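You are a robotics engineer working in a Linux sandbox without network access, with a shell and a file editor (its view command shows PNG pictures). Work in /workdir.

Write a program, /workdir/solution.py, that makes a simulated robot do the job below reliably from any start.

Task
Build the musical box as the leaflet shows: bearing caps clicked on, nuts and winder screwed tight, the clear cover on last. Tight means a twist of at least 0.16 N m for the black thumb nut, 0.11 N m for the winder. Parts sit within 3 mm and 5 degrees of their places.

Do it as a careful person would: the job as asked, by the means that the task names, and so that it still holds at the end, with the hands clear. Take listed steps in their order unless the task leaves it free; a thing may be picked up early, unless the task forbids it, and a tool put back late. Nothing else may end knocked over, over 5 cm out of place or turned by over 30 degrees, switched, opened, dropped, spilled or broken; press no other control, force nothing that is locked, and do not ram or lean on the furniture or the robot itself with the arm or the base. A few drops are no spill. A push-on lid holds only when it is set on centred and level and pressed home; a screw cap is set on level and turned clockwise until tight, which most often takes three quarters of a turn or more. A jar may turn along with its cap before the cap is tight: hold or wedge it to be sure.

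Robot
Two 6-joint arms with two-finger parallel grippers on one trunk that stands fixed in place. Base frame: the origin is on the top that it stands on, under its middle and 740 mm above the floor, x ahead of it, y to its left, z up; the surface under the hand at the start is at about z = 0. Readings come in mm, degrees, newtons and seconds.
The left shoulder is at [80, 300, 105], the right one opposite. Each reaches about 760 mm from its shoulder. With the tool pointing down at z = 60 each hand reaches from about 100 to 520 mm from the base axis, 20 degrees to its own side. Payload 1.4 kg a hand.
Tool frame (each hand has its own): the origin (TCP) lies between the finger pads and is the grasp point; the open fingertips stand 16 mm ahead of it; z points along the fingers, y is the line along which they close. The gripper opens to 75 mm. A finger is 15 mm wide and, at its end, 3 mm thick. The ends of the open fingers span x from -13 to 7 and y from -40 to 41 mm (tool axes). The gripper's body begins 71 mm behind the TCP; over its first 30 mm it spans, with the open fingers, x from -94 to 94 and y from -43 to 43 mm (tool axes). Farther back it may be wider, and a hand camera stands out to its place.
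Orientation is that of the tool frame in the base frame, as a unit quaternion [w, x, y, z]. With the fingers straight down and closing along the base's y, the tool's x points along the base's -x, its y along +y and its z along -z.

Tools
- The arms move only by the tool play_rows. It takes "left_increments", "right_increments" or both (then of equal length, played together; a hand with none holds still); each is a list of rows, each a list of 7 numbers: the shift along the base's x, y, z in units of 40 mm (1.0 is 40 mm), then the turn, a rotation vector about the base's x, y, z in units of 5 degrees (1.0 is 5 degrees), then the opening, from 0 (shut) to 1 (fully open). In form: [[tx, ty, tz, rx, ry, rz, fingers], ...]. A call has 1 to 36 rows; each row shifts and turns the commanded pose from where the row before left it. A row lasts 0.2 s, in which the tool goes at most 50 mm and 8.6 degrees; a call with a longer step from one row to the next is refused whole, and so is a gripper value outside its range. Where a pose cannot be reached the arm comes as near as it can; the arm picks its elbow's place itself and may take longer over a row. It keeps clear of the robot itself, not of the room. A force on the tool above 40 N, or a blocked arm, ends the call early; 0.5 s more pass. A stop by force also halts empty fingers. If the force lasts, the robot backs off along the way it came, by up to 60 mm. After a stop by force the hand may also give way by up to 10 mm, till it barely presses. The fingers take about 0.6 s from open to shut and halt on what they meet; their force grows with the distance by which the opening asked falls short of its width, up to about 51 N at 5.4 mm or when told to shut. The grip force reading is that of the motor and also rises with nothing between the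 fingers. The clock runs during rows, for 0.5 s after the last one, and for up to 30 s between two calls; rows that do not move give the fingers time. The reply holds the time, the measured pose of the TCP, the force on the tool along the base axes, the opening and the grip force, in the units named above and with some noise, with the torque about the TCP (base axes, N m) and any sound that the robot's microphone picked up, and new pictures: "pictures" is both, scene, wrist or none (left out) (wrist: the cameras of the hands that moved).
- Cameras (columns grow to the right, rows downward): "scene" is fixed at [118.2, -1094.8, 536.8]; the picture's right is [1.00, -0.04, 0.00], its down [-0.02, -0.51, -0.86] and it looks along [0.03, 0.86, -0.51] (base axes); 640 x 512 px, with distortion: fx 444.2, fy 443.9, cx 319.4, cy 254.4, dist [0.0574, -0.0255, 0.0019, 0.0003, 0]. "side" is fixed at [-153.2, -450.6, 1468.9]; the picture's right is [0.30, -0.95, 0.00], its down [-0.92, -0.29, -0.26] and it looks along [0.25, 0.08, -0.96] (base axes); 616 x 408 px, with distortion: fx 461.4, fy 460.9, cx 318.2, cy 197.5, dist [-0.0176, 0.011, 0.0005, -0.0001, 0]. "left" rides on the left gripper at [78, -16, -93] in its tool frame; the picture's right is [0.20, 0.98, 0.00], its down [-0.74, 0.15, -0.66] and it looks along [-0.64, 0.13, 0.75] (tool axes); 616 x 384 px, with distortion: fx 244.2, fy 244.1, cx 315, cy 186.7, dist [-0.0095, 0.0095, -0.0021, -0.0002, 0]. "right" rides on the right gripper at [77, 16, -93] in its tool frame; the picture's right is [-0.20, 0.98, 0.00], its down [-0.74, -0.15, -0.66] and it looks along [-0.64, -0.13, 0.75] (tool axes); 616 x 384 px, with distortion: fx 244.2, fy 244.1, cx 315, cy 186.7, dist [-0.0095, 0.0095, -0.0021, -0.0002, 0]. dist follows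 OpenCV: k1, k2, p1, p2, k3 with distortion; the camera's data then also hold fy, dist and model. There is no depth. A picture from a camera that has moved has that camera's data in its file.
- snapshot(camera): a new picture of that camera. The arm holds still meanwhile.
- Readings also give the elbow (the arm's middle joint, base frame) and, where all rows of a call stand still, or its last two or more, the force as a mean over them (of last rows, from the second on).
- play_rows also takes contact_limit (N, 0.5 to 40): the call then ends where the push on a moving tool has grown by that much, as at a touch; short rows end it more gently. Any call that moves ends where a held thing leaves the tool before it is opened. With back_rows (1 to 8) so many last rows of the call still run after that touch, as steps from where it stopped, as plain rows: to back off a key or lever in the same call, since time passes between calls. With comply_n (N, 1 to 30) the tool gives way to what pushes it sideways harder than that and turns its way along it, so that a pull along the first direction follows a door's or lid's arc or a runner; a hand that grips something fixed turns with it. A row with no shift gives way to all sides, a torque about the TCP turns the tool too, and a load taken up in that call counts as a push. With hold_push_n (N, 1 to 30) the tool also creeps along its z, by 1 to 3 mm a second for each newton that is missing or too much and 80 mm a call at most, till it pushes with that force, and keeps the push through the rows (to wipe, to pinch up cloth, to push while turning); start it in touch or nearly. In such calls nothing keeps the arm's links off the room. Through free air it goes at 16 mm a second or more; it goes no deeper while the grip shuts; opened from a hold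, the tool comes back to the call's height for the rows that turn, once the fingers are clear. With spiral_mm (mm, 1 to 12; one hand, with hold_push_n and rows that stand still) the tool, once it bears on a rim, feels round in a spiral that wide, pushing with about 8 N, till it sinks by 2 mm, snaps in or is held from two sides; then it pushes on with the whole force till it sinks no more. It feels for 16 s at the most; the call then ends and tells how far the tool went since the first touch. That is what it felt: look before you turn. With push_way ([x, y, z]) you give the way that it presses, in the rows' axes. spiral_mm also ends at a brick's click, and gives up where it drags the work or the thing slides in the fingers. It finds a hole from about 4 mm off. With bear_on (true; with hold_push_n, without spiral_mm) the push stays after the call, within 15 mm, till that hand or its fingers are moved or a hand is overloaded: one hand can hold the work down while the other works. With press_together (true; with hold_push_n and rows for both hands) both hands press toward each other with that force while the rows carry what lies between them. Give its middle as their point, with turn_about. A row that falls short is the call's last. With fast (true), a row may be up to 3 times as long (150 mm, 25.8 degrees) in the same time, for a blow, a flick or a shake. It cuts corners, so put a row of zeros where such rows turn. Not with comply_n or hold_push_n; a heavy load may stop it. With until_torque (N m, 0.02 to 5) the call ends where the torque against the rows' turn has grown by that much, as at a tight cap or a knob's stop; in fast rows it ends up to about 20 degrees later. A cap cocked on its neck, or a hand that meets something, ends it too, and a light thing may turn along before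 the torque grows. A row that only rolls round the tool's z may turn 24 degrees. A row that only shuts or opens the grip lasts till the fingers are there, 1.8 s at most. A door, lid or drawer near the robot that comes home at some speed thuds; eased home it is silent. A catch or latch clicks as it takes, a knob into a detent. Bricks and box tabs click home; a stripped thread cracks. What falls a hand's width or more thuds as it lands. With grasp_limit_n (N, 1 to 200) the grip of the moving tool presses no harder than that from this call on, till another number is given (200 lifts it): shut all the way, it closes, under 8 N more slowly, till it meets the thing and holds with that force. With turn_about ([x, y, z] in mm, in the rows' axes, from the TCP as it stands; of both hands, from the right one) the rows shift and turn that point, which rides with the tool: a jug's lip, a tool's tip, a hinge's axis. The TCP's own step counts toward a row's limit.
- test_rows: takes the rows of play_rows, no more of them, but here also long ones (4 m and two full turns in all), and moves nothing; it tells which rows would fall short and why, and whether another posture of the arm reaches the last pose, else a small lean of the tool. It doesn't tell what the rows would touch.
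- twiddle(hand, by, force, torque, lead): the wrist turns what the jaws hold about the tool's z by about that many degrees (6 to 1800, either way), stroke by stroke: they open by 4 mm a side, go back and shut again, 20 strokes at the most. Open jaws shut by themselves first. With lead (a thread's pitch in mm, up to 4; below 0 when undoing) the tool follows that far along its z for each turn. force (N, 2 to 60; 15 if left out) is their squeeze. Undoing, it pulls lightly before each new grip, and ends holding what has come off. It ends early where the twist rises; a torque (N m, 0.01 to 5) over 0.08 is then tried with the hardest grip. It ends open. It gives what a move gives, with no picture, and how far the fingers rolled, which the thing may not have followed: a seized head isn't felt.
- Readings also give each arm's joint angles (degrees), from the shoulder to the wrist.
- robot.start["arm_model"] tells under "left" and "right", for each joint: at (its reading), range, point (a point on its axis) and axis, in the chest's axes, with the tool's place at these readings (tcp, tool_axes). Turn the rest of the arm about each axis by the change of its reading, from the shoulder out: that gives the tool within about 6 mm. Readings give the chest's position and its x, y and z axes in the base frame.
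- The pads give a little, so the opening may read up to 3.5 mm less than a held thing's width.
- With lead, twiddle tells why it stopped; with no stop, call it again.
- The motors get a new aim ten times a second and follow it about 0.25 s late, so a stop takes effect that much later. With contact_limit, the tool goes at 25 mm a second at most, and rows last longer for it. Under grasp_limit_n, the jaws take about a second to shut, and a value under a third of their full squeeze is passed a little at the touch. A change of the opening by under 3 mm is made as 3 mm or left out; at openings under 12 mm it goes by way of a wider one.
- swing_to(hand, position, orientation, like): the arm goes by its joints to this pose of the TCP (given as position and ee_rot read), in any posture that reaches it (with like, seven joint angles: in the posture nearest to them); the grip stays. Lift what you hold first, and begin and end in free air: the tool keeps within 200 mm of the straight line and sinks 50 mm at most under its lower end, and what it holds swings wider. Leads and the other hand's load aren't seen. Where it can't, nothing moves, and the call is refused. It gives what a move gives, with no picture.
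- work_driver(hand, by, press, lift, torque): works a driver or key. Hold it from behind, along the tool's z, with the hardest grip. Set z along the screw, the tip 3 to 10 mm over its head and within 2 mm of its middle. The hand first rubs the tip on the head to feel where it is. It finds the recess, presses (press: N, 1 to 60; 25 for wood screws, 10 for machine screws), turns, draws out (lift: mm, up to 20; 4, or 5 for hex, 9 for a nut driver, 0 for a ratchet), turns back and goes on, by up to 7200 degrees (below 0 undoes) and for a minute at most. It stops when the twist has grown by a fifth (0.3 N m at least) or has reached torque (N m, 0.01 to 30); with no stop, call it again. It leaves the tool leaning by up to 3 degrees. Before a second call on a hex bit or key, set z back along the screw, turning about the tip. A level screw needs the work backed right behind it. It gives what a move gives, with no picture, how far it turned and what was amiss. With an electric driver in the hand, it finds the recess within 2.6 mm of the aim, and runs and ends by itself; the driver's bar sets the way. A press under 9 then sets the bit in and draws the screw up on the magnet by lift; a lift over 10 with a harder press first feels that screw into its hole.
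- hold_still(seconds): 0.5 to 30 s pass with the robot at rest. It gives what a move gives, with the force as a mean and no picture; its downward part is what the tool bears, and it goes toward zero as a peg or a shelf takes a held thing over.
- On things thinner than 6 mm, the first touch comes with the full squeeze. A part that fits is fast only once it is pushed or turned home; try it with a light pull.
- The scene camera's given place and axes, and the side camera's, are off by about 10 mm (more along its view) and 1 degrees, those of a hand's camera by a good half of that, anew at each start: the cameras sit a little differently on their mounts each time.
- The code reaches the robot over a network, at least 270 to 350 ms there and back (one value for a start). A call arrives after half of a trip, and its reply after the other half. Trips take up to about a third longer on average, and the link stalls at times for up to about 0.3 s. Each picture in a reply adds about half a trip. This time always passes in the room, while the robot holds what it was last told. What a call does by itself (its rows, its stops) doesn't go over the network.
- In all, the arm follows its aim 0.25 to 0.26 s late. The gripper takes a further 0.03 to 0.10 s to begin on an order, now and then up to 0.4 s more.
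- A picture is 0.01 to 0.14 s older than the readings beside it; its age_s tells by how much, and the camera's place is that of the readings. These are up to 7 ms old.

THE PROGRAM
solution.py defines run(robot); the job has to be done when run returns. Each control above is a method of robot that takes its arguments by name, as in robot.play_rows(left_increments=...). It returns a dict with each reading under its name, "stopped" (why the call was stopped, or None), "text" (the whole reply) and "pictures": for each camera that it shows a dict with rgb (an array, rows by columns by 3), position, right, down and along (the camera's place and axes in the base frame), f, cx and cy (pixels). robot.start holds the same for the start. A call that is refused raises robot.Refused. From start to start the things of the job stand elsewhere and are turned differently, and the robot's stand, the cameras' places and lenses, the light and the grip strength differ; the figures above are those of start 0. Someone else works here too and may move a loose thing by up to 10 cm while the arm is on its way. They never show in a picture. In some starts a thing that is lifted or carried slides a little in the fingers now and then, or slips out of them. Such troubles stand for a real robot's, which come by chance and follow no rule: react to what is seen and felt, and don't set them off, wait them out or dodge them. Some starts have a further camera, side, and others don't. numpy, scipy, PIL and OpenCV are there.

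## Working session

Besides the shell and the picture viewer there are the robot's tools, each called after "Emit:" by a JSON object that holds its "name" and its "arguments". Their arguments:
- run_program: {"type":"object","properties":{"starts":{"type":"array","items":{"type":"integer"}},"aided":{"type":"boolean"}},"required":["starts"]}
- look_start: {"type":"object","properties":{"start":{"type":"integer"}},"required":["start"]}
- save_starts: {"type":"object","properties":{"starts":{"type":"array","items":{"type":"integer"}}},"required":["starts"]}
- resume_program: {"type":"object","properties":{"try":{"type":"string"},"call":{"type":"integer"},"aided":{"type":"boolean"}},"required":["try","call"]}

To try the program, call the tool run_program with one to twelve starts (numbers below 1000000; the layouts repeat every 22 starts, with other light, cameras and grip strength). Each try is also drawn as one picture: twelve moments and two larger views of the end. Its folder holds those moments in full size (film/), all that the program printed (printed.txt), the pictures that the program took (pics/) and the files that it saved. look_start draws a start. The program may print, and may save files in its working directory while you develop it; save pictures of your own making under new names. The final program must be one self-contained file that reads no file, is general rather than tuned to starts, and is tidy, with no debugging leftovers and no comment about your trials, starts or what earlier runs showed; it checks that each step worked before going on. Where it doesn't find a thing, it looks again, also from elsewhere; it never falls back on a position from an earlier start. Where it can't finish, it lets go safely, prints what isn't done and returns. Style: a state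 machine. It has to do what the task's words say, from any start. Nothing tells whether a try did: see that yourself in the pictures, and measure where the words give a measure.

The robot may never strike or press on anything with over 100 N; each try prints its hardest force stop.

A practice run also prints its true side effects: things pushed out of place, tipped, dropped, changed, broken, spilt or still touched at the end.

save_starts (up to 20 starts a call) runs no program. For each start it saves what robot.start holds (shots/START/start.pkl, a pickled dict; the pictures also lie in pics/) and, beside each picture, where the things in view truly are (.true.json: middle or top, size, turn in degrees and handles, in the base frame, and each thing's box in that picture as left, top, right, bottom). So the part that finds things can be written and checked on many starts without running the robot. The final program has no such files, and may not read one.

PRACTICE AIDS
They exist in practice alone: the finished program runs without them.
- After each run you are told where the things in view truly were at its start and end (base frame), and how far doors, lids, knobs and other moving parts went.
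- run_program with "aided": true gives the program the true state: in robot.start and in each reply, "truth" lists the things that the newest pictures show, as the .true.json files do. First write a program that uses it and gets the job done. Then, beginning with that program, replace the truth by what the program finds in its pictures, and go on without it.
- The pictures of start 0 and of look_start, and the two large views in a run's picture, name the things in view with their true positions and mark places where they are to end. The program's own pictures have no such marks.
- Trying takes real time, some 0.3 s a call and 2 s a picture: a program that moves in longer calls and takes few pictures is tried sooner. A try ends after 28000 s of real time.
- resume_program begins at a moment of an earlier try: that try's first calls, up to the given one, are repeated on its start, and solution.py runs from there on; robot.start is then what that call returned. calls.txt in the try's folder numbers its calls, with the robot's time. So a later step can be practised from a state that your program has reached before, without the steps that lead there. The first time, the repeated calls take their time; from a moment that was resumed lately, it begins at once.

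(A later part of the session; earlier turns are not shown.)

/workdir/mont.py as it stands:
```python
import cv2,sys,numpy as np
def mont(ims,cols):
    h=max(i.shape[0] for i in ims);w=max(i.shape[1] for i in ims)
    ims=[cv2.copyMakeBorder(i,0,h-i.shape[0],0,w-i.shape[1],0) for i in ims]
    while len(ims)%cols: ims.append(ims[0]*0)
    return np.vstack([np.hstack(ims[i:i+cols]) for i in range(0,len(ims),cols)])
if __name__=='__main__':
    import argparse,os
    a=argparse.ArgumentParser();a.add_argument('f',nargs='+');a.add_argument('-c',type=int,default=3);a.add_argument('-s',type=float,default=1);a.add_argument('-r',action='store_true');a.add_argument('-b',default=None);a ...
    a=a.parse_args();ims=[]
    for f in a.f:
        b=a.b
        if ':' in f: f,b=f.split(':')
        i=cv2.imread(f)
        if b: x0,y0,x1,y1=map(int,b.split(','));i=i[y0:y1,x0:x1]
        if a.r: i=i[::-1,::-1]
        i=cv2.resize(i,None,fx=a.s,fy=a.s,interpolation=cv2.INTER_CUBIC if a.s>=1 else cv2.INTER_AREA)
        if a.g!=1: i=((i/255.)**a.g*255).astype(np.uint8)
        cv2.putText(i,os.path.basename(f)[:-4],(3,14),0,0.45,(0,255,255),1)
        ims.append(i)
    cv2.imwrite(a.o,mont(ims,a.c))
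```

```bash
cd /workdir && cat mock.py; cat rp.py; cat at.sh; ls; ls runs | tail -30
```

```text
# kinematic mock: catches plain errors and checks the clearance along all ways
import sys,os,pickle,numpy as np
os.chdir('/workdir');sys.path.insert(0,'/workdir');os.environ['MODS']='abc'
exec(open('hz.py').read());_tp,_tb=true_parts,true_base
from devsol import *
DEV['mock']=1
class Mock:
    Refused=RuntimeError
    def __init__(m,s):
        m.start=pickle.load(open(f'/workdir/shots/{s}/start.pkl','rb'));m.r=dict(m.start);m.T={};m.turned=0;m.worst={}
        for h in('left','right'):
            w,x,y,z=m.r[h+'_ee_rot'];m.T[h]=pose(Rotation.from_quat([x,y,z,w]).as_matrix(),m.r[h+'_position'])
    def test_rows(m,**k): m.tests=getattr(m,'tests',0)+1;return dict(text='fine')
    def play_rows(m,**k):
        r=m.r=dict(m.r);r['stopped']=None;r['pictures']={};r['text']='';job=DEV['job'];st=DEV['state']
        for h in('left','right'):
            arm=job.arms[h=='left'];rows=k.get(h+'_increments',());assert len(rows)<=36
            for row in rows:
                f=3 if k.get('fast') else 1
                assert np.linalg.norm(row[:3])<=1.25*f and np.linalg.norm(row[3:6])*5<=8.6*f and 0<=row[6]<=1,row
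                T=pose(spin(np.array(row[3:6])*5)@m.T[h][:3,:3],m.T[h][:3,3]+np.array(row[:3])*40);r['t']+=.2
                if 'contact_limit' in k and row[2]<0:
                    b=Bulk(arm,T,arm.gap,arm.load);hit=b.height()<-.3
                    if st in('insert','press') and arm.load: hit=(T@arm.load.T)[2,3]<job.step.seat[2,3]+(5 if job.step.thread else -.5)
                    if hit:
                        r['stopped']='force'
                        if k['contact_limit']>10: r['text']='heard: snap'
                        break
                if 'until_torque' in k:
                    if m.turned>900: r['stopped']='torque';break
                    m.turned+=abs(row[5])*5
                if st!='screw': m.turned=0
                m.T[h]=T;w=0
                if st in('grasp','set_down','insert','plan','recover'): w=arm.grasp.width if arm.load else job.leg.grip.width
                if st=='screw': w=KINDS[job.step.name].grips[0].width
                if st=='hand_over': w=arm.grasp.width if arm.load else 31.6
                r[h+'_finger_gap']=max(w,row[6]*75) if row[6]==0 else row[6]*75
                r[h+'_position']=T[:3,3].round(2).tolist();r[h+'_ee_rot']=np.roll(Rotation.from_matrix(T[:3,:3]).as_quat(),1)
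                q=joints_for(T,arm.side);assert leeway(q)>-.5,(st,q)
                if len(rows)>4 and not k.keys()&{'contact_limit','until_torque','fast'} and job.belief.base.T is not None:
                    o=job.room.other(arm);c=Bulk(arm,T,arm.gap,arm.load).clearance(job.room.obstacles(),job.room.bulk(o,o.joints))
                    if c<2: m.worst[DEV['calls']+1]=min(m.worst.get(DEV['calls']+1,9),round(c))
        r['t']+=.9;return r
_way=Room.way
def way(self,arm,goal):
    try: return _way(self,arm,goal)
    except Setback:
        o=self.other(arm)
        for q in(arm.joints,goal):
            b=self.bulk(arm,q);print('  q',q,'h %.0f'%b.height(),'self %.0f'%b.clearance([]),'other %.0f'%b.clearance([],self.bulk(o,o.joints)),[(i,round(c)) for i,x in enumerate(self.obstacles()) for c in[b.from_shape(*x,25)] if c<20])
        raise
Room.way=way
def survey(job):
    B=job.belief;Z6=np.zeros((6,6));DEV['job']=job;DEV['state']='survey';B.put(B.base,_tb(s),Z6);B.put(job.leaflet,B.base.T@shift(248,-200),Z6);job.leaflet.shape=LEAFLET_WALL;job.room.fixtures.append((NEIGHBOURS,B.base.T.copy()))
    tp=_tp(s)
    for k,T in tp: B.put(next(b for b in job.parts if b.name==k and b.T is None),T,Z6)
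    d=dict(tp);B.put(job.comb_rest,d['comb']@shift(20,0,-14),Z6)
    if d['cylinder'][2,3]>19.5: B.put(job.cylinder_rest,flat(*d['cylinder'][:2,3],0,bearing(d['cylinder'][:,0])),Z6)
    TB=job.eyes.table;p=TB.points;TB.bare.flat[(p[:,0]>-30)&(p[:,0]<500)&(p[:,1]>B.base.T[1,3]-490)&(p[:,1]<150)]=1
    for sh,T in job.room.obstacles(): TB.bare.flat[sh.distance(apply(inv(T),p+4*Z))<8]=0
    for a in job.arms[::-1]: job.sweep(a)
    return State.CALIBRATE
Job.survey=survey;Eyes.look=lambda *a:None
for n in('see_base','see_load','see_lying','see_around','watch','find'): setattr(Eyes,n,lambda *a:True)
Eyes.inspect=lambda e,p,b:DEV['job'].step.seat
Belief.feel=lambda *a:None
import hashlib
for s in map(int,sys.argv[1:]):
    _T=true_parts;os.chdir('/workdir');tp_=_tp(s);_tp0=_tp;_tp=lambda s,v=tp_:v
    os.makedirs(f'/tmp/mock_start{s}',exist_ok=True);os.chdir(f'/tmp/mock_start{s}');os.system('rm -rf log.txt fit rec');DEV['calls']=0
    t=time.time();m=Mock(s);run(m);print(s,'calls',DEV['calls'],'t %.0f'%DEV['last']['t'],'cpu %.0f'%(time.time()-t),'tight',m.worst,'tests',getattr(m,'tests',0),flush=True);_tp=_tp0
# replay helpers: exec(open('rp.py').read())
import glob,os,pickle,sys
_src=''.join(open(f).read() for f in sorted(glob.glob('/workdir/src/[a-y]_*.py')))+open('/workdir/devhook.py').read()
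import types
devsol=types.ModuleType('devsol');sys.modules['devsol']=devsol;exec(compile(_src,'devsol','exec'),devsol.__dict__)
globals().update({k:v for k,v in devsol.__dict__.items() if not k.startswith('__')})
devsol.log=lambda *a:print(*a) if VERB[0] else None
devsol.show=lambda *a,**k:None
VERB=[False]
def rec(run,n):
    name,k,r=pickle.load(open(f'/workdir/runs/{run}/rec/{n:04d}.pkl','rb'))
    r['pictures']={h:{**p,'rgb':cv2.imdecode(p['rgb'],1)} for h,p in r['pictures'].items()};return r
def job_at(run,n):
    ms=sorted(glob.glob(f'/workdir/runs/{run}/marks/*.pkl'),key=os.path.getmtime);m=[f for f in ms if int(os.path.basename(f)[:4])<=n][-1]
    return load_mark(m)
def pic(job,run,n):
    r=rec(run,n);h=list(r['pictures'])[0];arm=[a for a in job.arms if a.name==h][0]
    for a in job.arms: a.note(r)
    return Picture(r['pictures'][h],arm)
def crop(picture,items,r=None,size=400,text=''):
    uv=picture.pixels(apply(items[0][1],items[0][0].corners));c=(uv.max(0)+uv.min(0))/2;r=r or float(np.clip((uv.max(0)-uv.min(0)).max()*.75,45,260));sc=size/2/r
    A=np.array([[sc,0,size/2-sc*c[0]],[0,sc,size/2-sc*c[1]]])
    im=cv2.warpAffine(picture.rgb[:,:,::-1],A,(size,size),flags=cv2.INTER_CUBIC);im=((im/255.)**.8*255).astype(np.uint8)
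    for (sh,T,*o),col in zip(items,[(255,0,255),(0,255,255),(0,0,255),(255,128,0)]*9):
        if o and o[0] is None: continue
        for u,v in Outline(picture,sh,T,o[0] if o else ()).uv@A[:,:2].T+A[:,2]: cv2.circle(im,(int(u+.5),int(v+.5)),0,col,-1)
    cv2.putText(im,text,(4,14),0,.5,(0,255,255),1);return im
from mont import mont
class Stop(BaseException): pass
class Replay:
    """Feeds recorded replies; raises Stop after the picture of call `until` was used."""
    Refused=type('Refused',(Exception,),{})
    def __init__(s,run,n,until): s.run,s.n,s.until=run,n,until
    def test_rows(s,**k): return {'text':''}
    def play_rows(s,**k):
        if s.n>=s.until: raise Stop
        s.n+=1
        while not os.path.exists(f'/workdir/runs/{s.run}/rec/{s.n:04d}.pkl'): s.n+=1
        devsol.DEV['calls']=s.n;return rec(s.run,s.n)
def replay(run,frm,until):
    ms=sorted(glob.glob(f'/workdir/runs/{run}/marks/*.pkl'),key=os.path.getmtime);m=[f for f in ms if int(os.path.basename(f)[:4])<=frm][-1]
    job=load_mark(m);name=os.path.basename(m)[:-4];n=int(name[:4]);R=Replay(run,n,until);devsol.mark=lambda *a:None
    k=n
    while k>0 and not os.path.exists(f'/workdir/runs/{run}/rec/{k:04d}.pkl'): k-=1
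    for a in job.arms:
        a.robot=R
        if k: a.note(rec(run,k))
    try: job.run(State[name[5:].upper()])
    except Stop: pass
    return job
def overlay(p,B,sc=2,only=None):
    im=cv2.resize(p.rgb[:,:,::-1],None,fx=sc,fy=sc,interpolation=cv2.INTER_CUBIC);im=((im/255.)**.8*255).astype(np.uint8)
    for b in B.bodies:
        if b.T is not None and b.name!='leaflet' and (only is None or b.name in only):
            T,H=B.expect(p,b)
            for u,v in (Outline(p,b.shape,T,B.blockers(p,b)).uv+.5)*sc: cv2.circle(im,(int(u),int(v)),0,(255,0,255) if b is B.base else (0,0,255) if b.holder else (255,255,0),-1)
    return im
def zoom(p,B,box,sc=6,only=None):
    x0,y0,x1,y1=box
    im=cv2.resize(p.rgb[y0:y1,x0:x1,::-1],None,fx=sc,fy=sc,interpolation=cv2.INTER_CUBIC);im=((im/255.)**.8*255).astype(np.uint8)
    for b in B.bodies:
        if b.T is not None and b.name!='leaflet' and (only is None or b.name in only):
            T,H=B.expect(p,b)
            for u,v in (Outline(p,b.shape,T,B.blockers(p,b)).uv+.5-(x0,y0))*sc: cv2.circle(im,(int(u),int(v)),1,(255,0,255) if b is B.base else (0,255,0) if b.holder else (255,255,0),-1)
    return im
#!/bin/sh
# at.sh run start fromcall tocall : compact log between two calls
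awk -v a=$3 -v b=$4 '/^#[0-9]+ /{n=substr($1,2)+0} n>=a && n<=b' runs/$1_start$2/log.txt | grep -v '^    wide\|^== \(LOCATE\|RECOVER\)\|find took' | sed -e 's/ M \[[^]]*\]//' -e 's/the force on the tool changed by as much as was asked; the */contact/' -e 's/pictu=wrist/pic/' -e 's/  */ /g' -e 's/\[ /[/g' -e 's/ \]/]/g' -e 's/, cpu [0-9]*, rss [0-9]*//' -e 's/stops so far.*//' | cut -c1-${W:-210}
__pycache__
at.sh
ba2.py
ba_base.py
cal.py
cal2.py
cal3.py
dbg.py
dev.json
dev.py
devhook.py
devsol.py
dump.py
dv.py
e1.py
e2.py
ed.py
exp1.py
exp2.py
exp3.py
exp4.py
exp5.py
exp6.py
fing.py
fing2.py
fing3.py
fm.py
hz.py
lg.sh
m2.py
mk.sh
mock.py
mont.py
old
p1.py
p2.py
parts.py
pics
resurvey.py
rp.py
runs
rv.py
shots
solution.py
src
st1.py
st2.py
start0
sv.py
t1.py
t10.py
t11.py
t12.py
t13.py
t14.py
t15.py
t16.py
t17.py
t18.py
t19.py
t2.py
t20.py
t21.py
t22.py
t23.py
t24.py
t3.py
t4.py
t5.py
t6.py
t7.py
t8b.py
t9.py
tp2.py
tplan.py
truth.py
v
010_start19
010_start5
010_start7
010_start8
011_start0
011_start19
011_start5
011_start7
011_start8
012_start0
012_start5
013_start19
014_start19
015_start0
015_start1
015_start19
015_start2
015_start5
015_start8
016_start1
017_start22
017_start23
017_start24
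017_start25
017_start26
017_start27
017_start28
017_start29
017_start30
017_start31
```

```bash
cd /workdir; for s in 22 23 24 25 26 27 28 29 30 31; do echo "--- $s"; cut -c1-130 runs/017_start$s/printed.txt | head -8; tail -1 runs/017_start$s/printed.txt | cut -c1-200; done
```

```text
--- 22
setback at call 56 set_down cap it slipped out of the fingers
setback at call 156 locate cap it is not to be found
setback at call 174 locate cap it is not to be found
setback at call 200 locate cap it is not to be found
setback at call 218 locate cap it is not to be found
setback at call 241 locate cap it is not to be found
setback at call 259 locate cap it is not to be found
setback at call 281 locate cap it is not to be found
Not done: cap, comb, bar, nut, nut, barrel, winder, brake, wheel, cover. Stopped at the cap: it is not to be found.
--- 23
setback at call 174 plan bar no hand can take it there
setback at call 175 grasp bar it is not where it was
setback at call 202 locate bar it is not to be found
setback at call 225 locate bar it is not to be found
setback at call 251 locate bar it is not to be found
setback at call 275 locate bar it is not to be found
setback at call 301 locate bar it is not to be found
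setback at call 332 locate bar it is not to be found
Not done: bar, nut, nut, barrel, winder, brake, wheel, cover. Stopped at the bar: it is not to be found.
--- 24
setback at call 47 grasp cap it is not where it was
setback at call 146 insert comb it does not go in
setback at call 154 insert comb it does not go in
setback at call 189 insert bar it does not go in
setback at call 198 insert bar it does not go in
setback at call 336 insert barrel it slipped out of the fingers
setback at call 444 grasp wheel the arm fell short
The musical box is built.
The musical box is built.
--- 25
setback at call 101 verify cap it is not fast yet
setback at call 220 insert comb it does not go in
setback at call 226 insert comb it does not go in
setback at call 266 plan bar no hand can take it there
setback at call 292 insert bar it does not go in
setback at call 297 insert bar it does not go in
setback at call 305 insert bar it does not go in
setback at call 312 insert bar it does not go in
Not done: bar, nut, nut, barrel, winder, brake, wheel, cover. Stopped at the bar: it does not go in.
--- 26
setback at call 171 plan bar no hand can take it there
setback at call 173 grasp bar it is not where it was
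setback at call 201 locate bar it is not to be found
setback at call 222 locate bar it is not to be found
setback at call 249 locate bar it is not to be found
setback at call 270 locate bar it is not to be found
setback at call 298 locate bar it is not to be found
setback at call 322 locate bar it is not to be found
Not done: bar, nut, nut, barrel, winder, brake, wheel, cover. Stopped at the bar: it is not to be found.
--- 27
setback at call 55 set_down cap it slipped out of the fingers
setback at call 108 grasp cap the arm fell short
setback at call 234 grasp cap it is not where it was
setback at call 254 locate cap it is not to be found
Not done: cap, cap, comb, bar, nut, nut, barrel, winder, brake, wheel, cover. Stopped at the cap: it is not to be found.
Not done: cap, cap, comb, bar, nut, nut, barrel, winder, brake, wheel, cover. Stopped at the cap: it is not to be found.
--- 28
setback at call 204 plan bar no hand can take it there
setback at call 205 grasp bar it is not where it was
setback at call 229 locate bar it is not to be found
setback at call 253 locate bar it is not to be found
setback at call 277 locate bar it is not to be found
setback at call 301 locate bar it is not to be found
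setback at call 325 locate bar it is not to be found
setback at call 351 locate bar it is not to be found
Not done: bar, nut, nut, barrel, winder, brake, wheel, cover. Stopped at the bar: it is not to be found.
--- 29
setback at call 39 plan cap no hand can take it there
setback at call 40 plan cap no hand can take it there
setback at call 40 plan cap no hand can take it there
setback at call 74 set_down cap it slipped out of the fingers
setback at call 80 plan cap no hand can take it there
setback at call 89 grasp cap the fingers met something on their way down
setback at call 100 grasp cap the fingers met something on their way down
setback at call 110 grasp cap the fingers met something on their way down
Not done: cap, cap, comb, bar, nut, nut, barrel, winder, brake, wheel, cover. Stopped at the cap: the fingers met something on their way down.
--- 30
setback at call 51 set_down cap it slipped out of the fingers
setback at call 118 insert cap it does not go in
setback at call 126 insert cap it does not go in
setback at call 191 insert cap it slipped out of the fingers
setback at call 200 grasp cap it is not where it was
setback at call 213 grasp cap it is not where it was
setback at call 292 grasp comb it slipped out of the fingers
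setback at call 332 plan bar no hand can take it there
Not done: winder, brake, wheel, cover. Stopped at the winder: the hands can't meet.
--- 31
setback at call 100 grasp cap it is not where it was
setback at call 161 set_down comb it slipped out of the fingers
setback at call 168 grasp comb the fingers did not close on it
setback at call 174 grasp comb the fingers did not close on it
setback at call 183 grasp comb the fingers did not close on it
setback at call 191 grasp comb the fingers did not close on it
setback at call 197 grasp comb there is no room for the fingers
setback at call 197 plan comb no hand can take it there
Not done: comb, bar, nut, nut, barrel, winder, brake, wheel, cover. Stopped at the comb: the fingers did not close on it.
```

```bash
cd /workdir && grep -n "FOUND" runs/017_start23/log.txt | head -20; ./at.sh 017 23 172 178 | head -40; diff <(cat old/src_1750/h_*.py) <(cat src/h_*.py) | head -30; ls old; python3 truth.py 23 | head -30
```

```text
17:  FOUND base [269.33 143.57   0.  ] yaw 0 merit 0.57
19:  FOUND leaflet [ 519.03 -119.8     0.  ] yaw 1 merit 0.30
21:  FOUND cylinder [100.06 -73.58  18.43] yaw 107 merit 0.54
22:  FOUND comb [ 287.63 -115.86   13.24] yaw -4 merit 0.70
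23:  FOUND bar [ 348.49 -120.94   14.09] yaw -4 merit 0.71
24:  FOUND barrel [ 126.62 -249.19    0.02] yaw -2 merit 0.68
25:  FOUND cover [439.92 141.17  -0.06] yaw -180 merit 0.31
27:  FOUND comb rest [ 306.83 -117.52    0.01] yaw -4 merit 0.39
28:  FOUND cylinder rest [100.31 -73.72   0.05] yaw 107 merit 0.54
29:  FOUND cap [299.18 -18.55   5.  ] yaw 10 merit 0.42
30:  FOUND cap [ 318.26 -258.78    4.93] yaw 151 merit 0.31
31:  FOUND nut [ 301.65 -202.71    0.  ] yaw 1 merit 0.72
32:  FOUND nut [  17.49 -141.92    0.  ] yaw 1 merit 0.65
33:  FOUND winder [ 228.15 -235.36    9.8 ] yaw -150 merit 0.56
34:  FOUND brake [444.95 -35.24  -0.  ] yaw 21 merit 0.36
35:  FOUND wheel [ 423.42 -226.06    0.01] yaw 0 merit 0.57
#172 t439 l n9 [-5.3 -25.9 1.2 -0.1 2.5 60.2] pic -> p [211.3, 117.8, 133.2] F [1.2, 0.4, 0.0] gap 23.8 0.1 
 meas base sup 0.70 share 0.52 surp 1.3 [] [0.86 -0.11 -0.05 -0.07 -0.14 0.08]
 insp bar sup 0.82 share 0.51 surp 1.2 [0. 0. 0.] [-0.25 0.59 -0.42 -0.13 -2.05 0.12]
#173 t444 l n17 [30.6 33.7 -0.4 -0.8 -3.3 -120.] pic -> p [242.1, 152.8, 133.0] F [0.9, -0.7, 1.3] gap 23.8 0.0 
 meas base sup 0.71 share 0.37 surp 2.4 [] [-0.63 -0.61 -0.07 -0.21 0.19 -0.4]
 insp bar sup 0.82 share 0.65 surp 0.8 [0. 0. 0.] [-0.06 -0.16 -1.31 1.69 -0.36 0.05]
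#174 t448 l n13 [-31.4 -20.9 0.1 -0.9 2.9 89.3] pic -> p [210.2, 131.5, 133.0] F [-0.6, -0.2, 0.5] gap 23.8 0.1 
 meas base sup 0.74 share 0.59 surp 1.2 [] [0.47 -0.06 0.08 -0.03 -0.06 0.2]
 insp bar sup 0.82 share 0.57 surp 0.8 [0. 0. 0.] [-0.04 0.16 -0.1 -0.01 -1.99 0.22]
== PLAN bar [call 174, setbacks 1]
!! SETBACK no hand can take it there @ __init__ < plan
== PLAN bar [call 174, setbacks 2]
 leg left 4 last part at [230.58 136.69 58.28] cpu 0.5
== GRASP bar [call 174, setbacks 2]
#175 t454 l n11 [26.1 -7.8 -26.7 5.2 0.9 -78.9] pic -> p [237.2, 123.3, 106.3] F [0.1, 0.8, 0.5] gap 31.8 0.1 
 meas bar sup 0.83 share 0.56 surp 0.5 [0. 0. 0.] [0.46 -0.47 -0.4 1.19 -0.39 -0.32]
!! SETBACK it is not where it was @ watch < take < grasp
#176 t457 l n8 [-23.9 22.7 23.2 -4.8 -0.2 49.5] pic -> p [213.0, 145.1, 129.4] F [-0.5, 0.6, -0.4] gap 31.8 0.0 
#178 t459 l n5 [-76.4 15.9 48.1 -10.9 -16.1 19.8] pic -> p [136.6, 161.9, 178.8] F [-0.2, -1.0, -0.6] gap 31.8 0.0 
216a217,239
> 
> 
> class Clues:
>     """Where a picture shows a lost part's colours though nothing known accounts for them, and where it shows other colours."""
> 
>     def __init__(self, picture, camera, known, colours):
>         self.picture, self.view = picture, inv(camera)
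>         uv = np.moveaxis(np.mgrid[:picture.height:2, :picture.width:2][::-1], 0, -1)
>         rays, depth, solid = picture.rays(uv).reshape(*uv.shape[:2], 3), np.full(uv.shape[:2], np.inf, np.float32), np.zeros(uv.shape[:2], int)
>         for k, (shape, T) in enumerate(known, 1):
>             at = np.nonzero(picture.silhouette(shape, T)[::2, ::2])
>             depths = depths_along(rays[at], shape, T)
>             solid[at] = np.where(depths.min(1) < depth[at], 100 * k + depths.argmin(1), solid[at])
>             depth[at] = np.minimum(depths.min(1), depth[at])
>         self.depth, self.news, self.lack = self.spread_out(depth, cv2.erode), {}, {}
>         for colour in colours:
>             shown, usual = np.float32(picture.colour[..., COLOURS.index(colour)] / 127), np.zeros_like(depth)
>             for k in np.unique(solid[solid > 0]):
>                 usual[solid == k] = np.percentile(shown[::2, ::2][solid == k], 85)
>             self.news[colour], self.lack[colour] = np.maximum(0, shown - self.spread_out(usual, cv2.dilate)), 1 - shown
> 
>     def spread_out(self, coarse, how):
>         return cv2.resize(how(coarse, np.ones((3, 3), np.uint8)), self.picture.rgb.shape[1::-1], interpolation=cv2.INTER_NEAREST)
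cam.py
edge.py
exp0.py
kin.py
shape.py
src_1228
src_1229
src_1230
src_1530
src_1750
t1.py
t10.py
t11.py
t2.py
t3.py
t4.py
t5.py
t6.py
t7.py
t8.py
t9.py
tab.py
0 brake 383,-308,12 y-179 t0; cap 300,-350,5 y-164 t90; cap 303,-402,5 y122 t90; nut 74,-601,7 y31 t0; nut 477,-471,7 y171 t0; cover 442,-123,50 y-89 t0; bar 436,-400,16 y-90 t0; wheel 359,-519,9 y63 t0; cylinder 12,-473,15 y-144 t2; barrel 143,-504,11 y92 t0; comb 375,-400,17 y-90 t0; winder 391,-599,6 y-48 t106
1 brake 452,-37,12 y20 t0; cap 329,-250,5 y62 t90; cap 308,-30,5 y-81 t90; nut 307,-203,7 y-46 t0; nut 25,-142,7 y6 t0; cover 448,140,50 y-90 t0; rest 313,-118,7 y-95 t0; bar 353,-122,16 y-95 t0; wheel 429,-227,9 y-57 t0; base 275,140,37 y-90 t0; cylinder 106,-73,20 y-73 t0; barrel 132,-248,11 y-88 t0; comb 293,-117,17 y-95 t0; winder 226,-223,6 y-151 t106
2 brake 432,-316,12 y-121 t0; cap 294,-384,5 y-23 t90; cap 446,-236,5 y-75 t90; nut 329,-290,7 y158 t0; nut 420,-181,7 y-65 t0; cover 441,49,50 y-88 t0; rest 318,-179,7 y-87 t0; bar 359,-177,16 y-87 t0; wheel 151,-307,9 y44 t0; cylinder 219,-239,20 y-80 t0; barrel 193,-391,11 y109 t0; comb 298,-180,17 y-87 t0; winder 119,-125,6 y-134 t106
3 brake 355,-265,12 y-180 t0; cap 224,-206,5 y-132 t90; cap 320,-117,5 y-43 t90; nut 321,-191,7 y141 t0; nut 300,-262,7 y142 t0; cover 441,156,50 y-91 t0; rest 395,-100,7 y-90 t0; bar 436,-100,16 y-90 t0; wheel 481,-119,9 y-49 t0; base 275,140,37 y-90 t0; cylinder 113,28,15 y-63 t2; barrel 116,-174,11 y179 t0; comb 375,-100,17 y-90 t0; winder 437,-16,6 y-169 t106
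4 brake 482,-17,12 y91 t0; cap 234,-314,5 y-26 t90; cap 318,-259,5 y-56 t90; nut 62,-61,7 y37 t0; nut 488,-108,7 y-19 t0; cover 440,137,50 y-92 t0; rest 395,-100,7 y-90 t0; bar 436,-100,16 y-90 t0; wheel 155,-106,9 y22 t0; base 275,140,37 y-90 t0; cylinder 268,-85,18 y-49 t12; barrel 241,-248,11 y40 t0; comb 375,-100,17 y-90 t0; winder 404,-190,6 y161 t106
5 brake 452,-470,12 y126 t0; cap 428,-550,5 y-15 t90; cap 152,-508,5 y146 t90; nut 355,-600,7 y82 t0; nut 302,-620,7 y134 t0; cover 448,-160,50 y-90 t0; bar 489,-360,16 y-100 t0; wheel 235,-501,9 y169 t0; cylinder 314,-432,15 y78 t2; barrel 165,-612,11 y-5 t0; comb 429,-350,17 y-100 t0; winder 141,-392,6 y173 t106
6 brake 215,-53,12 y175 t0; cap 377,-52,5 y-92 t90; cap 200,-207,5 y76 t90; nut 402,-216,7 y-116 t0; nut 429,-81,7 y-122 t0; cover 441,155,50 y-92 t0; rest 328,-129,7 y-95 t0; bar 369,-133,16 y-95 t0; wheel 158,-77,9 y-24 t0; base 275,140,37 y-90 t0; cylinder 121,40,20 y-119 t0; barrel 84,-155,11 y-70 t0; comb 308,-128,17 y-95 t0; winder 221,-295,6 y-56 t106
7 brake 220,-536,12 y-126 t0; cap 453,-464,5 y-1 t90; cap 160,-247,5 y-116 t90; nut 273,-536,7 y142 t0; nut 313,-629,7 y118 t0; cover 439,-201,50 y-90 t0; bar 407,-403,16 y-97 t0; wheel 373,-511,9 y114 t0; cylinder 244,-426,20 y-97 t0; barrel 91,-555,11 y107 t0; comb 346,-396,17 y-97 t0; winder 352,-573,6 y-56 t106
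8 brake 392,-613,12 y-142 t0; cap 262,-550,5 y-60 t90; cap 482,-478,5 y33 t90; nut 300,-349,7 y-74 t0; nut 219,-493,7 y96 t0; cover 440,-137,50 y-91 t0; bar 435,-404,16 y-90 t0; wheel 295,-411,9 y112 t0; cylinder 108,-475,15 y173 t2; barrel 112,-553,11 y-48 t0; comb 374,-404,17 y-90 t0; winder 453,-304,6 y-56 t106
9 brake 324,-272,12 y-44 t0; cap 472,-172,5 y-40 t90; cap 147,26,5 y-161 t90; nut 385,-270,7 y46 t0; nut 91,-6,7 y103 t0; cover 448,140,50 y-90 t0; rest 384,-109,7 y-87 t0; bar 425,-107,16 y-87 t0; wheel 7,-177,9 y134 t0; base 275,140,37 y-90 t0; cylinder 243,-31,16 y3 t101; barrel 248,-221,11 y67 t0; comb 364,-110,17 y-87 t0; winder 341,-215,6 y121 t106
10 brake 229,-85,12 y-150 t0; cap 160,-75,5 y-69 t90; cap 305,-295,5 y-65 t90; nut 438,-67,7 y-155 t0; nut 368,-370,7 y76 t0; cover 437,92,50 y-89 t0; rest 395,-150,7 y-90 t0; bar 436,-150,16 y-90 t0; wheel 397,-313,9 y-94 t0; cylinder 88,-112,20 y-88 t0; barrel 247,-197,11 y-47 t0; comb 375,-150,17 y-90 t0; winder 249,-270,6 y-49 t106
11 brake 413,-365,12 y147 t0; cap 211,-332,5 y-137 t90; cap 389,-99,5 y0 t90; nut 359,-309,7 y-70 t0; nut 295,-322,7 y-178 t0; cover 444,51,50 y-90 t0; rest 395,-200,7 y-90 t0; bar 436,-200,16 y-90 t0; wheel 261,-176,9 y-65 t0; cylinder 88,-144,19 y-33 t2; barrel 263,-266,11 y69 t0; comb 375,-200,17 y-90 t0; winder 465,-117,6 y148 t106
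12 brake 96,-146,12 y-178 t0; cap 314,-105,5 y-178 t90; cap 320,-33,5 y29 t90; nut 349,-267,7 y43 t0; nut 416,-311,7 y-64 t0; cover 442,155,50 y-91 t0; rest 440,-83,7 y-77 t0; bar 480,-73,16 y-77 t0; wheel 369,-187,9 y-28 t0; base 275,140,37 y-90 t0; cylinder 216,-91,20 y-85 t0; barrel 108,-46,11 y178 t0; comb 421,-87,17 y-77 t0; winder 161,-293,6 y-132 t106
13 brake 438,-109,12 y-40 t0; cap 263,-174,5 y-18 t90; cap 412,-19,5 y10 t90; nut 137,-233,7 y-54 t0; nut 282,-277,7 y-20 t0; cover 398,140,50 y-90 t0; rest 345,-100,7 y-90 t0; bar 386,-100,16 y-90 t0; wheel 95,62,9 y-27 t0; base 225,140,37 y-90 t0; cylinder 89,-110,15 y24 t56; barrel 339,-221,11 y82 t0; comb 325,-100,17 y-90 t0; winder 249,-103,6 y-54 t106
14 brake 340,-458,12 y-27 t0; cap 485,-243,5 y57 t90; cap 273,-508,5 y24 t90; nut 482,-297,7 y-128 t0; nut 148,-215,7 y19 t0; cover 437,-89,50 y-90 t0; rest 394,-318,7 y-97 t0; bar 435,-323,16 y-97 t0; wheel 426,-426,9 y-72 t0; cylinder 91,-474,15 y-107 t2; barrel 300,-241,11 y-2 t0; comb 374,-316,17 y-97 t0; winder 179,-450,6 y27 t106
15 brake 286,-62,12 y150 t0; cap 475,-168,5 y-179 t90; cap 71,-171,5 y177 t90; nut 179,-191,7 y122 t0; nut 398,-303,7 y-132 t0; cover 443,127,50 y-89 t0; rest 393,-102,7 y-93 t0; bar 434,-105,16 y-93 t0; wheel 283,-257,9 y151 t0; base 275,140,37 y-90 t0; cylinder 31,-103,15 y16 t2; barrel 425,-241,11 y5 t0; comb 373,-101,17 y-93 t0; winder 310,-198,6 y-43 t106
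16 brake 328,-285,12 y-26 t0; cap 419,-262,5 y175 t90; cap 432,-13,5 y4 t90; nut 290,-188,7 y-150 t0; nut 200,-242,7 y-83 t0; cover 448,140,50 y-90 t0; rest 402,-123,7 y-91 t0; bar 443,-124,16 y-91 t0; wheel 242,-41,9 y117 t0; base 275,140,37 y-90 t0; cylinder 118,-32,20 y-77 t0; barrel 215,-160,11 y-122 t0; comb 383,-122,17 y-91 t0; winder 50,-156,6 y122 t106
17 brake 337,-313,12 y166 t0; cap 140,-27,5 y72 t90; cap 460,-129,5 y-136 t90; nut 249,-286,7 y-61 t0; nut 327,-49,7 y132 t0; cover 443,147,50 y-89 t0; rest 342,-151,7 y-119 t0; bar 377,-171,16 y-119 t0; wheel 182,-277,9 y170 t0; base 275,140,37 y-90 t0; cylinder 187,-177,15 y-4 t2; barrel 305,-259,11 y-5 t0; comb 324,-141,17 y-119 t0; winder 484,-40,6 y-165 t106
18 brake 382,-261,12 y106 t0; cap 323,-27,5 y43 t90; cap 314,-243,5 y-136 t90; nut 222,-207,7 y-178 t0; nut 292,-156,7 y-139 t0; cover 443,163,50 y-92 t0; rest 423,-117,7 y-67 t0; bar 461,-101,16 y-67 t0; wheel 135,-119,9 y167 t0; base 275,140,37 y-90 t0; cylinder 104,11,20 y-82 t0; barrel 251,-94,11 y41 t0; comb 405,-125,17 y-67 t0; winder 420,0,6 y-17 t106
19 brake 447,-476,12 y-67 t0; cap 392,-479,5 y153 t90; cap 288,-521,5 y178 t90; nut 167,-589,7 y115 t0; nut 165,-234,7 y7 t0; cover 441,-185,50 y-88 t0; bar 435,-383,16 y-91 t0; wheel 131,-382,9 y-153 t0; cylinder 367,-617,15 y-12 t2; barrel 233,-527,11 y177 t0; comb 374,-382,17 y-91 t0; winder 289,-357,6 y38 t106
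20 brake 425,-245,12 y127 t0; cap 375,-375,5 y16 t90; cap 188,-373,5 y27 t90; nut 186,-217,7 y136 t0; nut 322,-294,7 y59 t0; cover 448,40,50 y-90 t0; rest 333,-177,7 y-85 t0; bar 374,-173,16 y-85 t0; wheel 387,-318,9 y157 t0; cylinder 62,-107,18 y161 t5; barrel 227,-296,11 y-89 t0; comb 313,-179,17 y-85 t0; winder 451,-159,6 y51 t106
21 brake 226,-190,12 y159 t0; cap 349,-291,5 y-123 t90; cap 197,-318,5 y36 t90; nut 234,-100,7 y109 t0; nut 324,-351,7 y-48 t0; cover 386,83,50 y-92 t0; rest 386,-181,7 y-118 t0; bar 423,-200,16 y-118 t0; wheel 200,-243,9 y55 t0; leaflet 569,-110,133 y-90 t0; cylinder 22,-117,18 y161 t5; barrel 264,-316,11 y-108 t0; comb 369,-171,17 y-118 t0; winder 182,-107,6 y170 t106
```

```bash
cd /workdir && grep -n -A12 "def lying_winder_grips" old/src_1750/c_*.py; grep -n "FALLEN_WINDER\|SIDEWAYS" old/src_1750/c_*.py; grep -n "HAND_OVER" runs/01[5-7]*/log.txt | head -20; cat st1.py | head -30; python3 st1.py 2>&1 | tail -50
```

```text
135:def lying_winder_grips():
136-    """By the socket, which is round, so that the hand may also lean sideways."""
137-    return [Grip(turn(2, lean) @ inv(WINDER_LYING) @ pinch(yaw, pitch, 1.5 + abs(lean) / 4, 0, 7), 11.6,
138-                 abs(pitch * yaw / 90 + 15) / 15 + abs(lean) / 2, False) for yaw, pitch in SIDEWAYS for lean in (0, 14, -14)]
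139-
140-
141-ROUND, HALF = [turn(2, a) for a in range(0, 360, 15)], [turn(2, 0), turn(2, 180)]
142-STANDING, LEANS = [(np.eye(4), [0])], (0, 10, 20, 30, 40, -12, -25)
143-CAP_LYING = shift(z=5) @ turn(0, 90) @ shift(z=-10.5)
144-WINDER_LYING = shift(z=5.8) @ turn(0, 106) @ shift(z=-14.5)
145-SIDEWAYS = [(yaw, pitch) for yaw in (90, -90) for pitch in (0, 15, 28, 44, -15, -28)]
146-KINDS = {
147-    "cylinder": Kind(CYLINDER, [turn(0, a) for a in range(0, 360, 10)], [(shift(z=15.2) @ turn(1, -1.7), [0])],
130:    across = [Grip(inv(CAP_LYING) @ pinch(yaw, pitch, 1.5, 0, 1), 27, abs(pitch) / 20, False) for yaw, pitch in SIDEWAYS]
138:                 abs(pitch * yaw / 90 + 15) / 15 + abs(lean) / 2, False) for yaw, pitch in SIDEWAYS for lean in (0, 14, -14)]
145:SIDEWAYS = [(yaw, pitch) for yaw in (90, -90) for pitch in (0, 15, 28, 44, -15, -28)]
163:FALLEN_WINDER = Kind(WINDER, HALF, [(WINDER_LYING, [0])], lying_winder_grips())
runs/015_start2/log.txt:119:== HAND_OVER winder  [call 43, setbacks 0, cpu 77, rss 248]
runs/015_start5/log.txt:259:== HAND_OVER winder  [call 83, setbacks 0, cpu 89, rss 255]
runs/017_start24/log.txt:808:== HAND_OVER winder  [call 367, setbacks 0, cpu 130, rss 249]
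runs/017_start30/log.txt:1012:== HAND_OVER winder  [call 481, setbacks 0, cpu 231, rss 252]
runs/017_start30/log.txt:1025:== HAND_OVER winder  [call 486, setbacks 1, cpu 234, rss 252]
runs/017_start30/log.txt:1039:== HAND_OVER winder  [call 492, setbacks 2, cpu 237, rss 252]
runs/017_start30/log.txt:1053:== HAND_OVER winder  [call 498, setbacks 3, cpu 239, rss 252]
runs/017_start30/log.txt:1067:== HAND_OVER winder  [call 504, setbacks 4, cpu 241, rss 252]
runs/017_start30/log.txt:1081:== HAND_OVER winder  [call 510, setbacks 5, cpu 244, rss 252]
runs/017_start30/log.txt:1095:== HAND_OVER winder  [call 516, setbacks 6, cpu 246, rss 252]
runs/017_start30/log.txt:1109:== HAND_OVER winder  [call 522, setbacks 7, cpu 248, rss 252]
runs/017_start30/log.txt:1123:== HAND_OVER winder  [call 528, setbacks 8, cpu 251, rss 252]
runs/017_start30/log.txt:1137:== HAND_OVER winder  [call 534, setbacks 9, cpu 253, rss 252]
runs/017_start30/log.txt:1141:== HAND_OVER winder  [call 534, setbacks 10, cpu 254, rss 252]
import re,glob,collections,numpy as np
base=collections.defaultdict(list);load=collections.defaultdict(list);gaps=collections.defaultdict(list)
for f in sorted(glob.glob('runs/01[5-7]_start*/log.txt')):
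    L=open(f).read().split('\n');st=''
    for i,l in enumerate(L):
        if l.startswith('=='): st=' '.join(l.split()[1:3])
        m=re.match(r'\s+meas base sup (\S+) share (\S+) surp (\S+)',l)
        if m and st.split()[0] in('INSERT',): base[st].append([float(x) for x in m.groups()])
        m=re.match(r'\s+wide (\w+) sup (\S+) share (\S+) surp (\S+) \[\] \[(.*)\]',l)
        if m:
            n=re.match(r'\s+meas \w+ sup (\S+) share (\S+) surp (\S+)',L[i-1])
            load[m[1]].append((float(n[1]),float(n[3]),float(m[2]),float(m[4]),m[5],f[5:16],st,i))
        if l.startswith('#') and st.startswith('GRASP') and 'gap' in l:
            g=re.search(r'gap (\S+) (\S+)',l)
            if float(g[2])>30: gaps[st].append(float(g[1]))
for k,v in base.items(): v=np.array(v);print(k,len(v),'sup',np.percentile(v[:,0],[0,10,50,100]).round(2),'share',np.percentile(v[:,1],[0,50]).round(2),'surp max',v[:,2].max())
for k,v in load.items():
    print(k,len(v),'sup',np.percentile([x[0] for x in v],[0,10,50,100]).round(2))
    for x in v:
        if x[2]>x[0]+.08: print('    ',x[:4],re.sub(' +',' ',x[4]),*x[5:])
for k,v in gaps.items(): print(k,np.percentile(v,[0,10,50,90,100]).round(1))
INSERT cylinder 25 sup [0.6  0.61 0.65 0.71] share [0.3  0.39] surp max 4.2
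INSERT cap 42 sup [0.38 0.65 0.7  0.74] share [0.23 0.29] surp max 4.4
INSERT brake 5 sup [0.64 0.64 0.68 0.7 ] share [0.42 0.45] surp max 5.6
INSERT wheel 4 sup [0.66 0.66 0.68 0.72] share [0.11 0.26] surp max 3.4
INSERT cover 4 sup [0.49 0.52 0.58 0.62] share [0.14 0.32] surp max 1.8
INSERT barrel 21 sup [0.61 0.64 0.67 0.72] share [0.29 0.36] surp max 4.0
INSERT winder 7 sup [0.6  0.61 0.64 0.7 ] share [0.36 0.39] surp max 4.4
INSERT comb 23 sup [0.55 0.58 0.66 0.81] share [0.08 0.15] surp max 5.9
INSERT bar 40 sup [0.51 0.54 0.65 0.78] share [0.08 0.15] surp max 3.5
INSERT nut 10 sup [0.58 0.59 0.63 0.75] share [0.23 0.46] surp max 4.0
cylinder 36 sup [0.59 0.6  0.65 0.73]
cap 134 sup [0.41 0.59 0.67 0.8 ]
     (0.6, 1.8, 0.68, 2.6) -0.46 -1.03 0.73 -2.45 0.71 -5.62 015_start1/ SET_DOWN cap 167
     (0.67, 0.9, 0.77, 3.2)  0.08 10.48 -1.41 34.01 -1.61 -0.37 017_start25 INSERT cap 179
     (0.64, 1.4, 0.73, 2.3)  0.17 1.85 0.3 -6.63 -0.81 -4.54 017_start30 GRASP cap 170
     (0.63, 1.5, 0.77, 1.7) -0.08 -3.45 -2.47 -8.73 -1.24 0.38 017_start30 SET_DOWN cap 332
brake 6 sup [0.51 0.52 0.63 0.68]
wheel 8 sup [0.65 0.66 0.7  0.8 ]
cover 6 sup [0.52 0.54 0.58 0.61]
barrel 25 sup [0.64 0.65 0.69 0.77]
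winder 26 sup [0.47 0.48 0.55 0.7 ]
comb 40 sup [0.55 0.62 0.67 0.78]
bar 64 sup [0.67 0.73 0.76 0.83]
     (0.67, 1.3, 0.76, 2.2)  0.88 0.59 -1.76 2.28 -2.15 0.61 015_start8/ INSERT bar 128
nut 15 sup [0.67 0.68 0.76 0.84]
GRASP cylinder [ 0.   0.  27.2 27.3 27.4]
GRASP cap [16.8 25.9 26.1 26.2 26.3]
GRASP brake [0.  3.1 7.7 7.8 7.8]
GRASP wheel [10.4 10.4 10.4 10.6 10.6]
GRASP cover [22.9 22.9 22.9 22.9 22.9]
GRASP barrel [ 0.   3.4 33.6 33.7 33.7]
GRASP winder [10.1 10.1 10.8 10.8 10.8]
GRASP comb [ 0.   0.  53.5 53.6 53.7]
GRASP bar [16.7 16.8 16.8 17.  17. ]
GRASP nut [20.6 20.6 21.5 22.  22. ]
```

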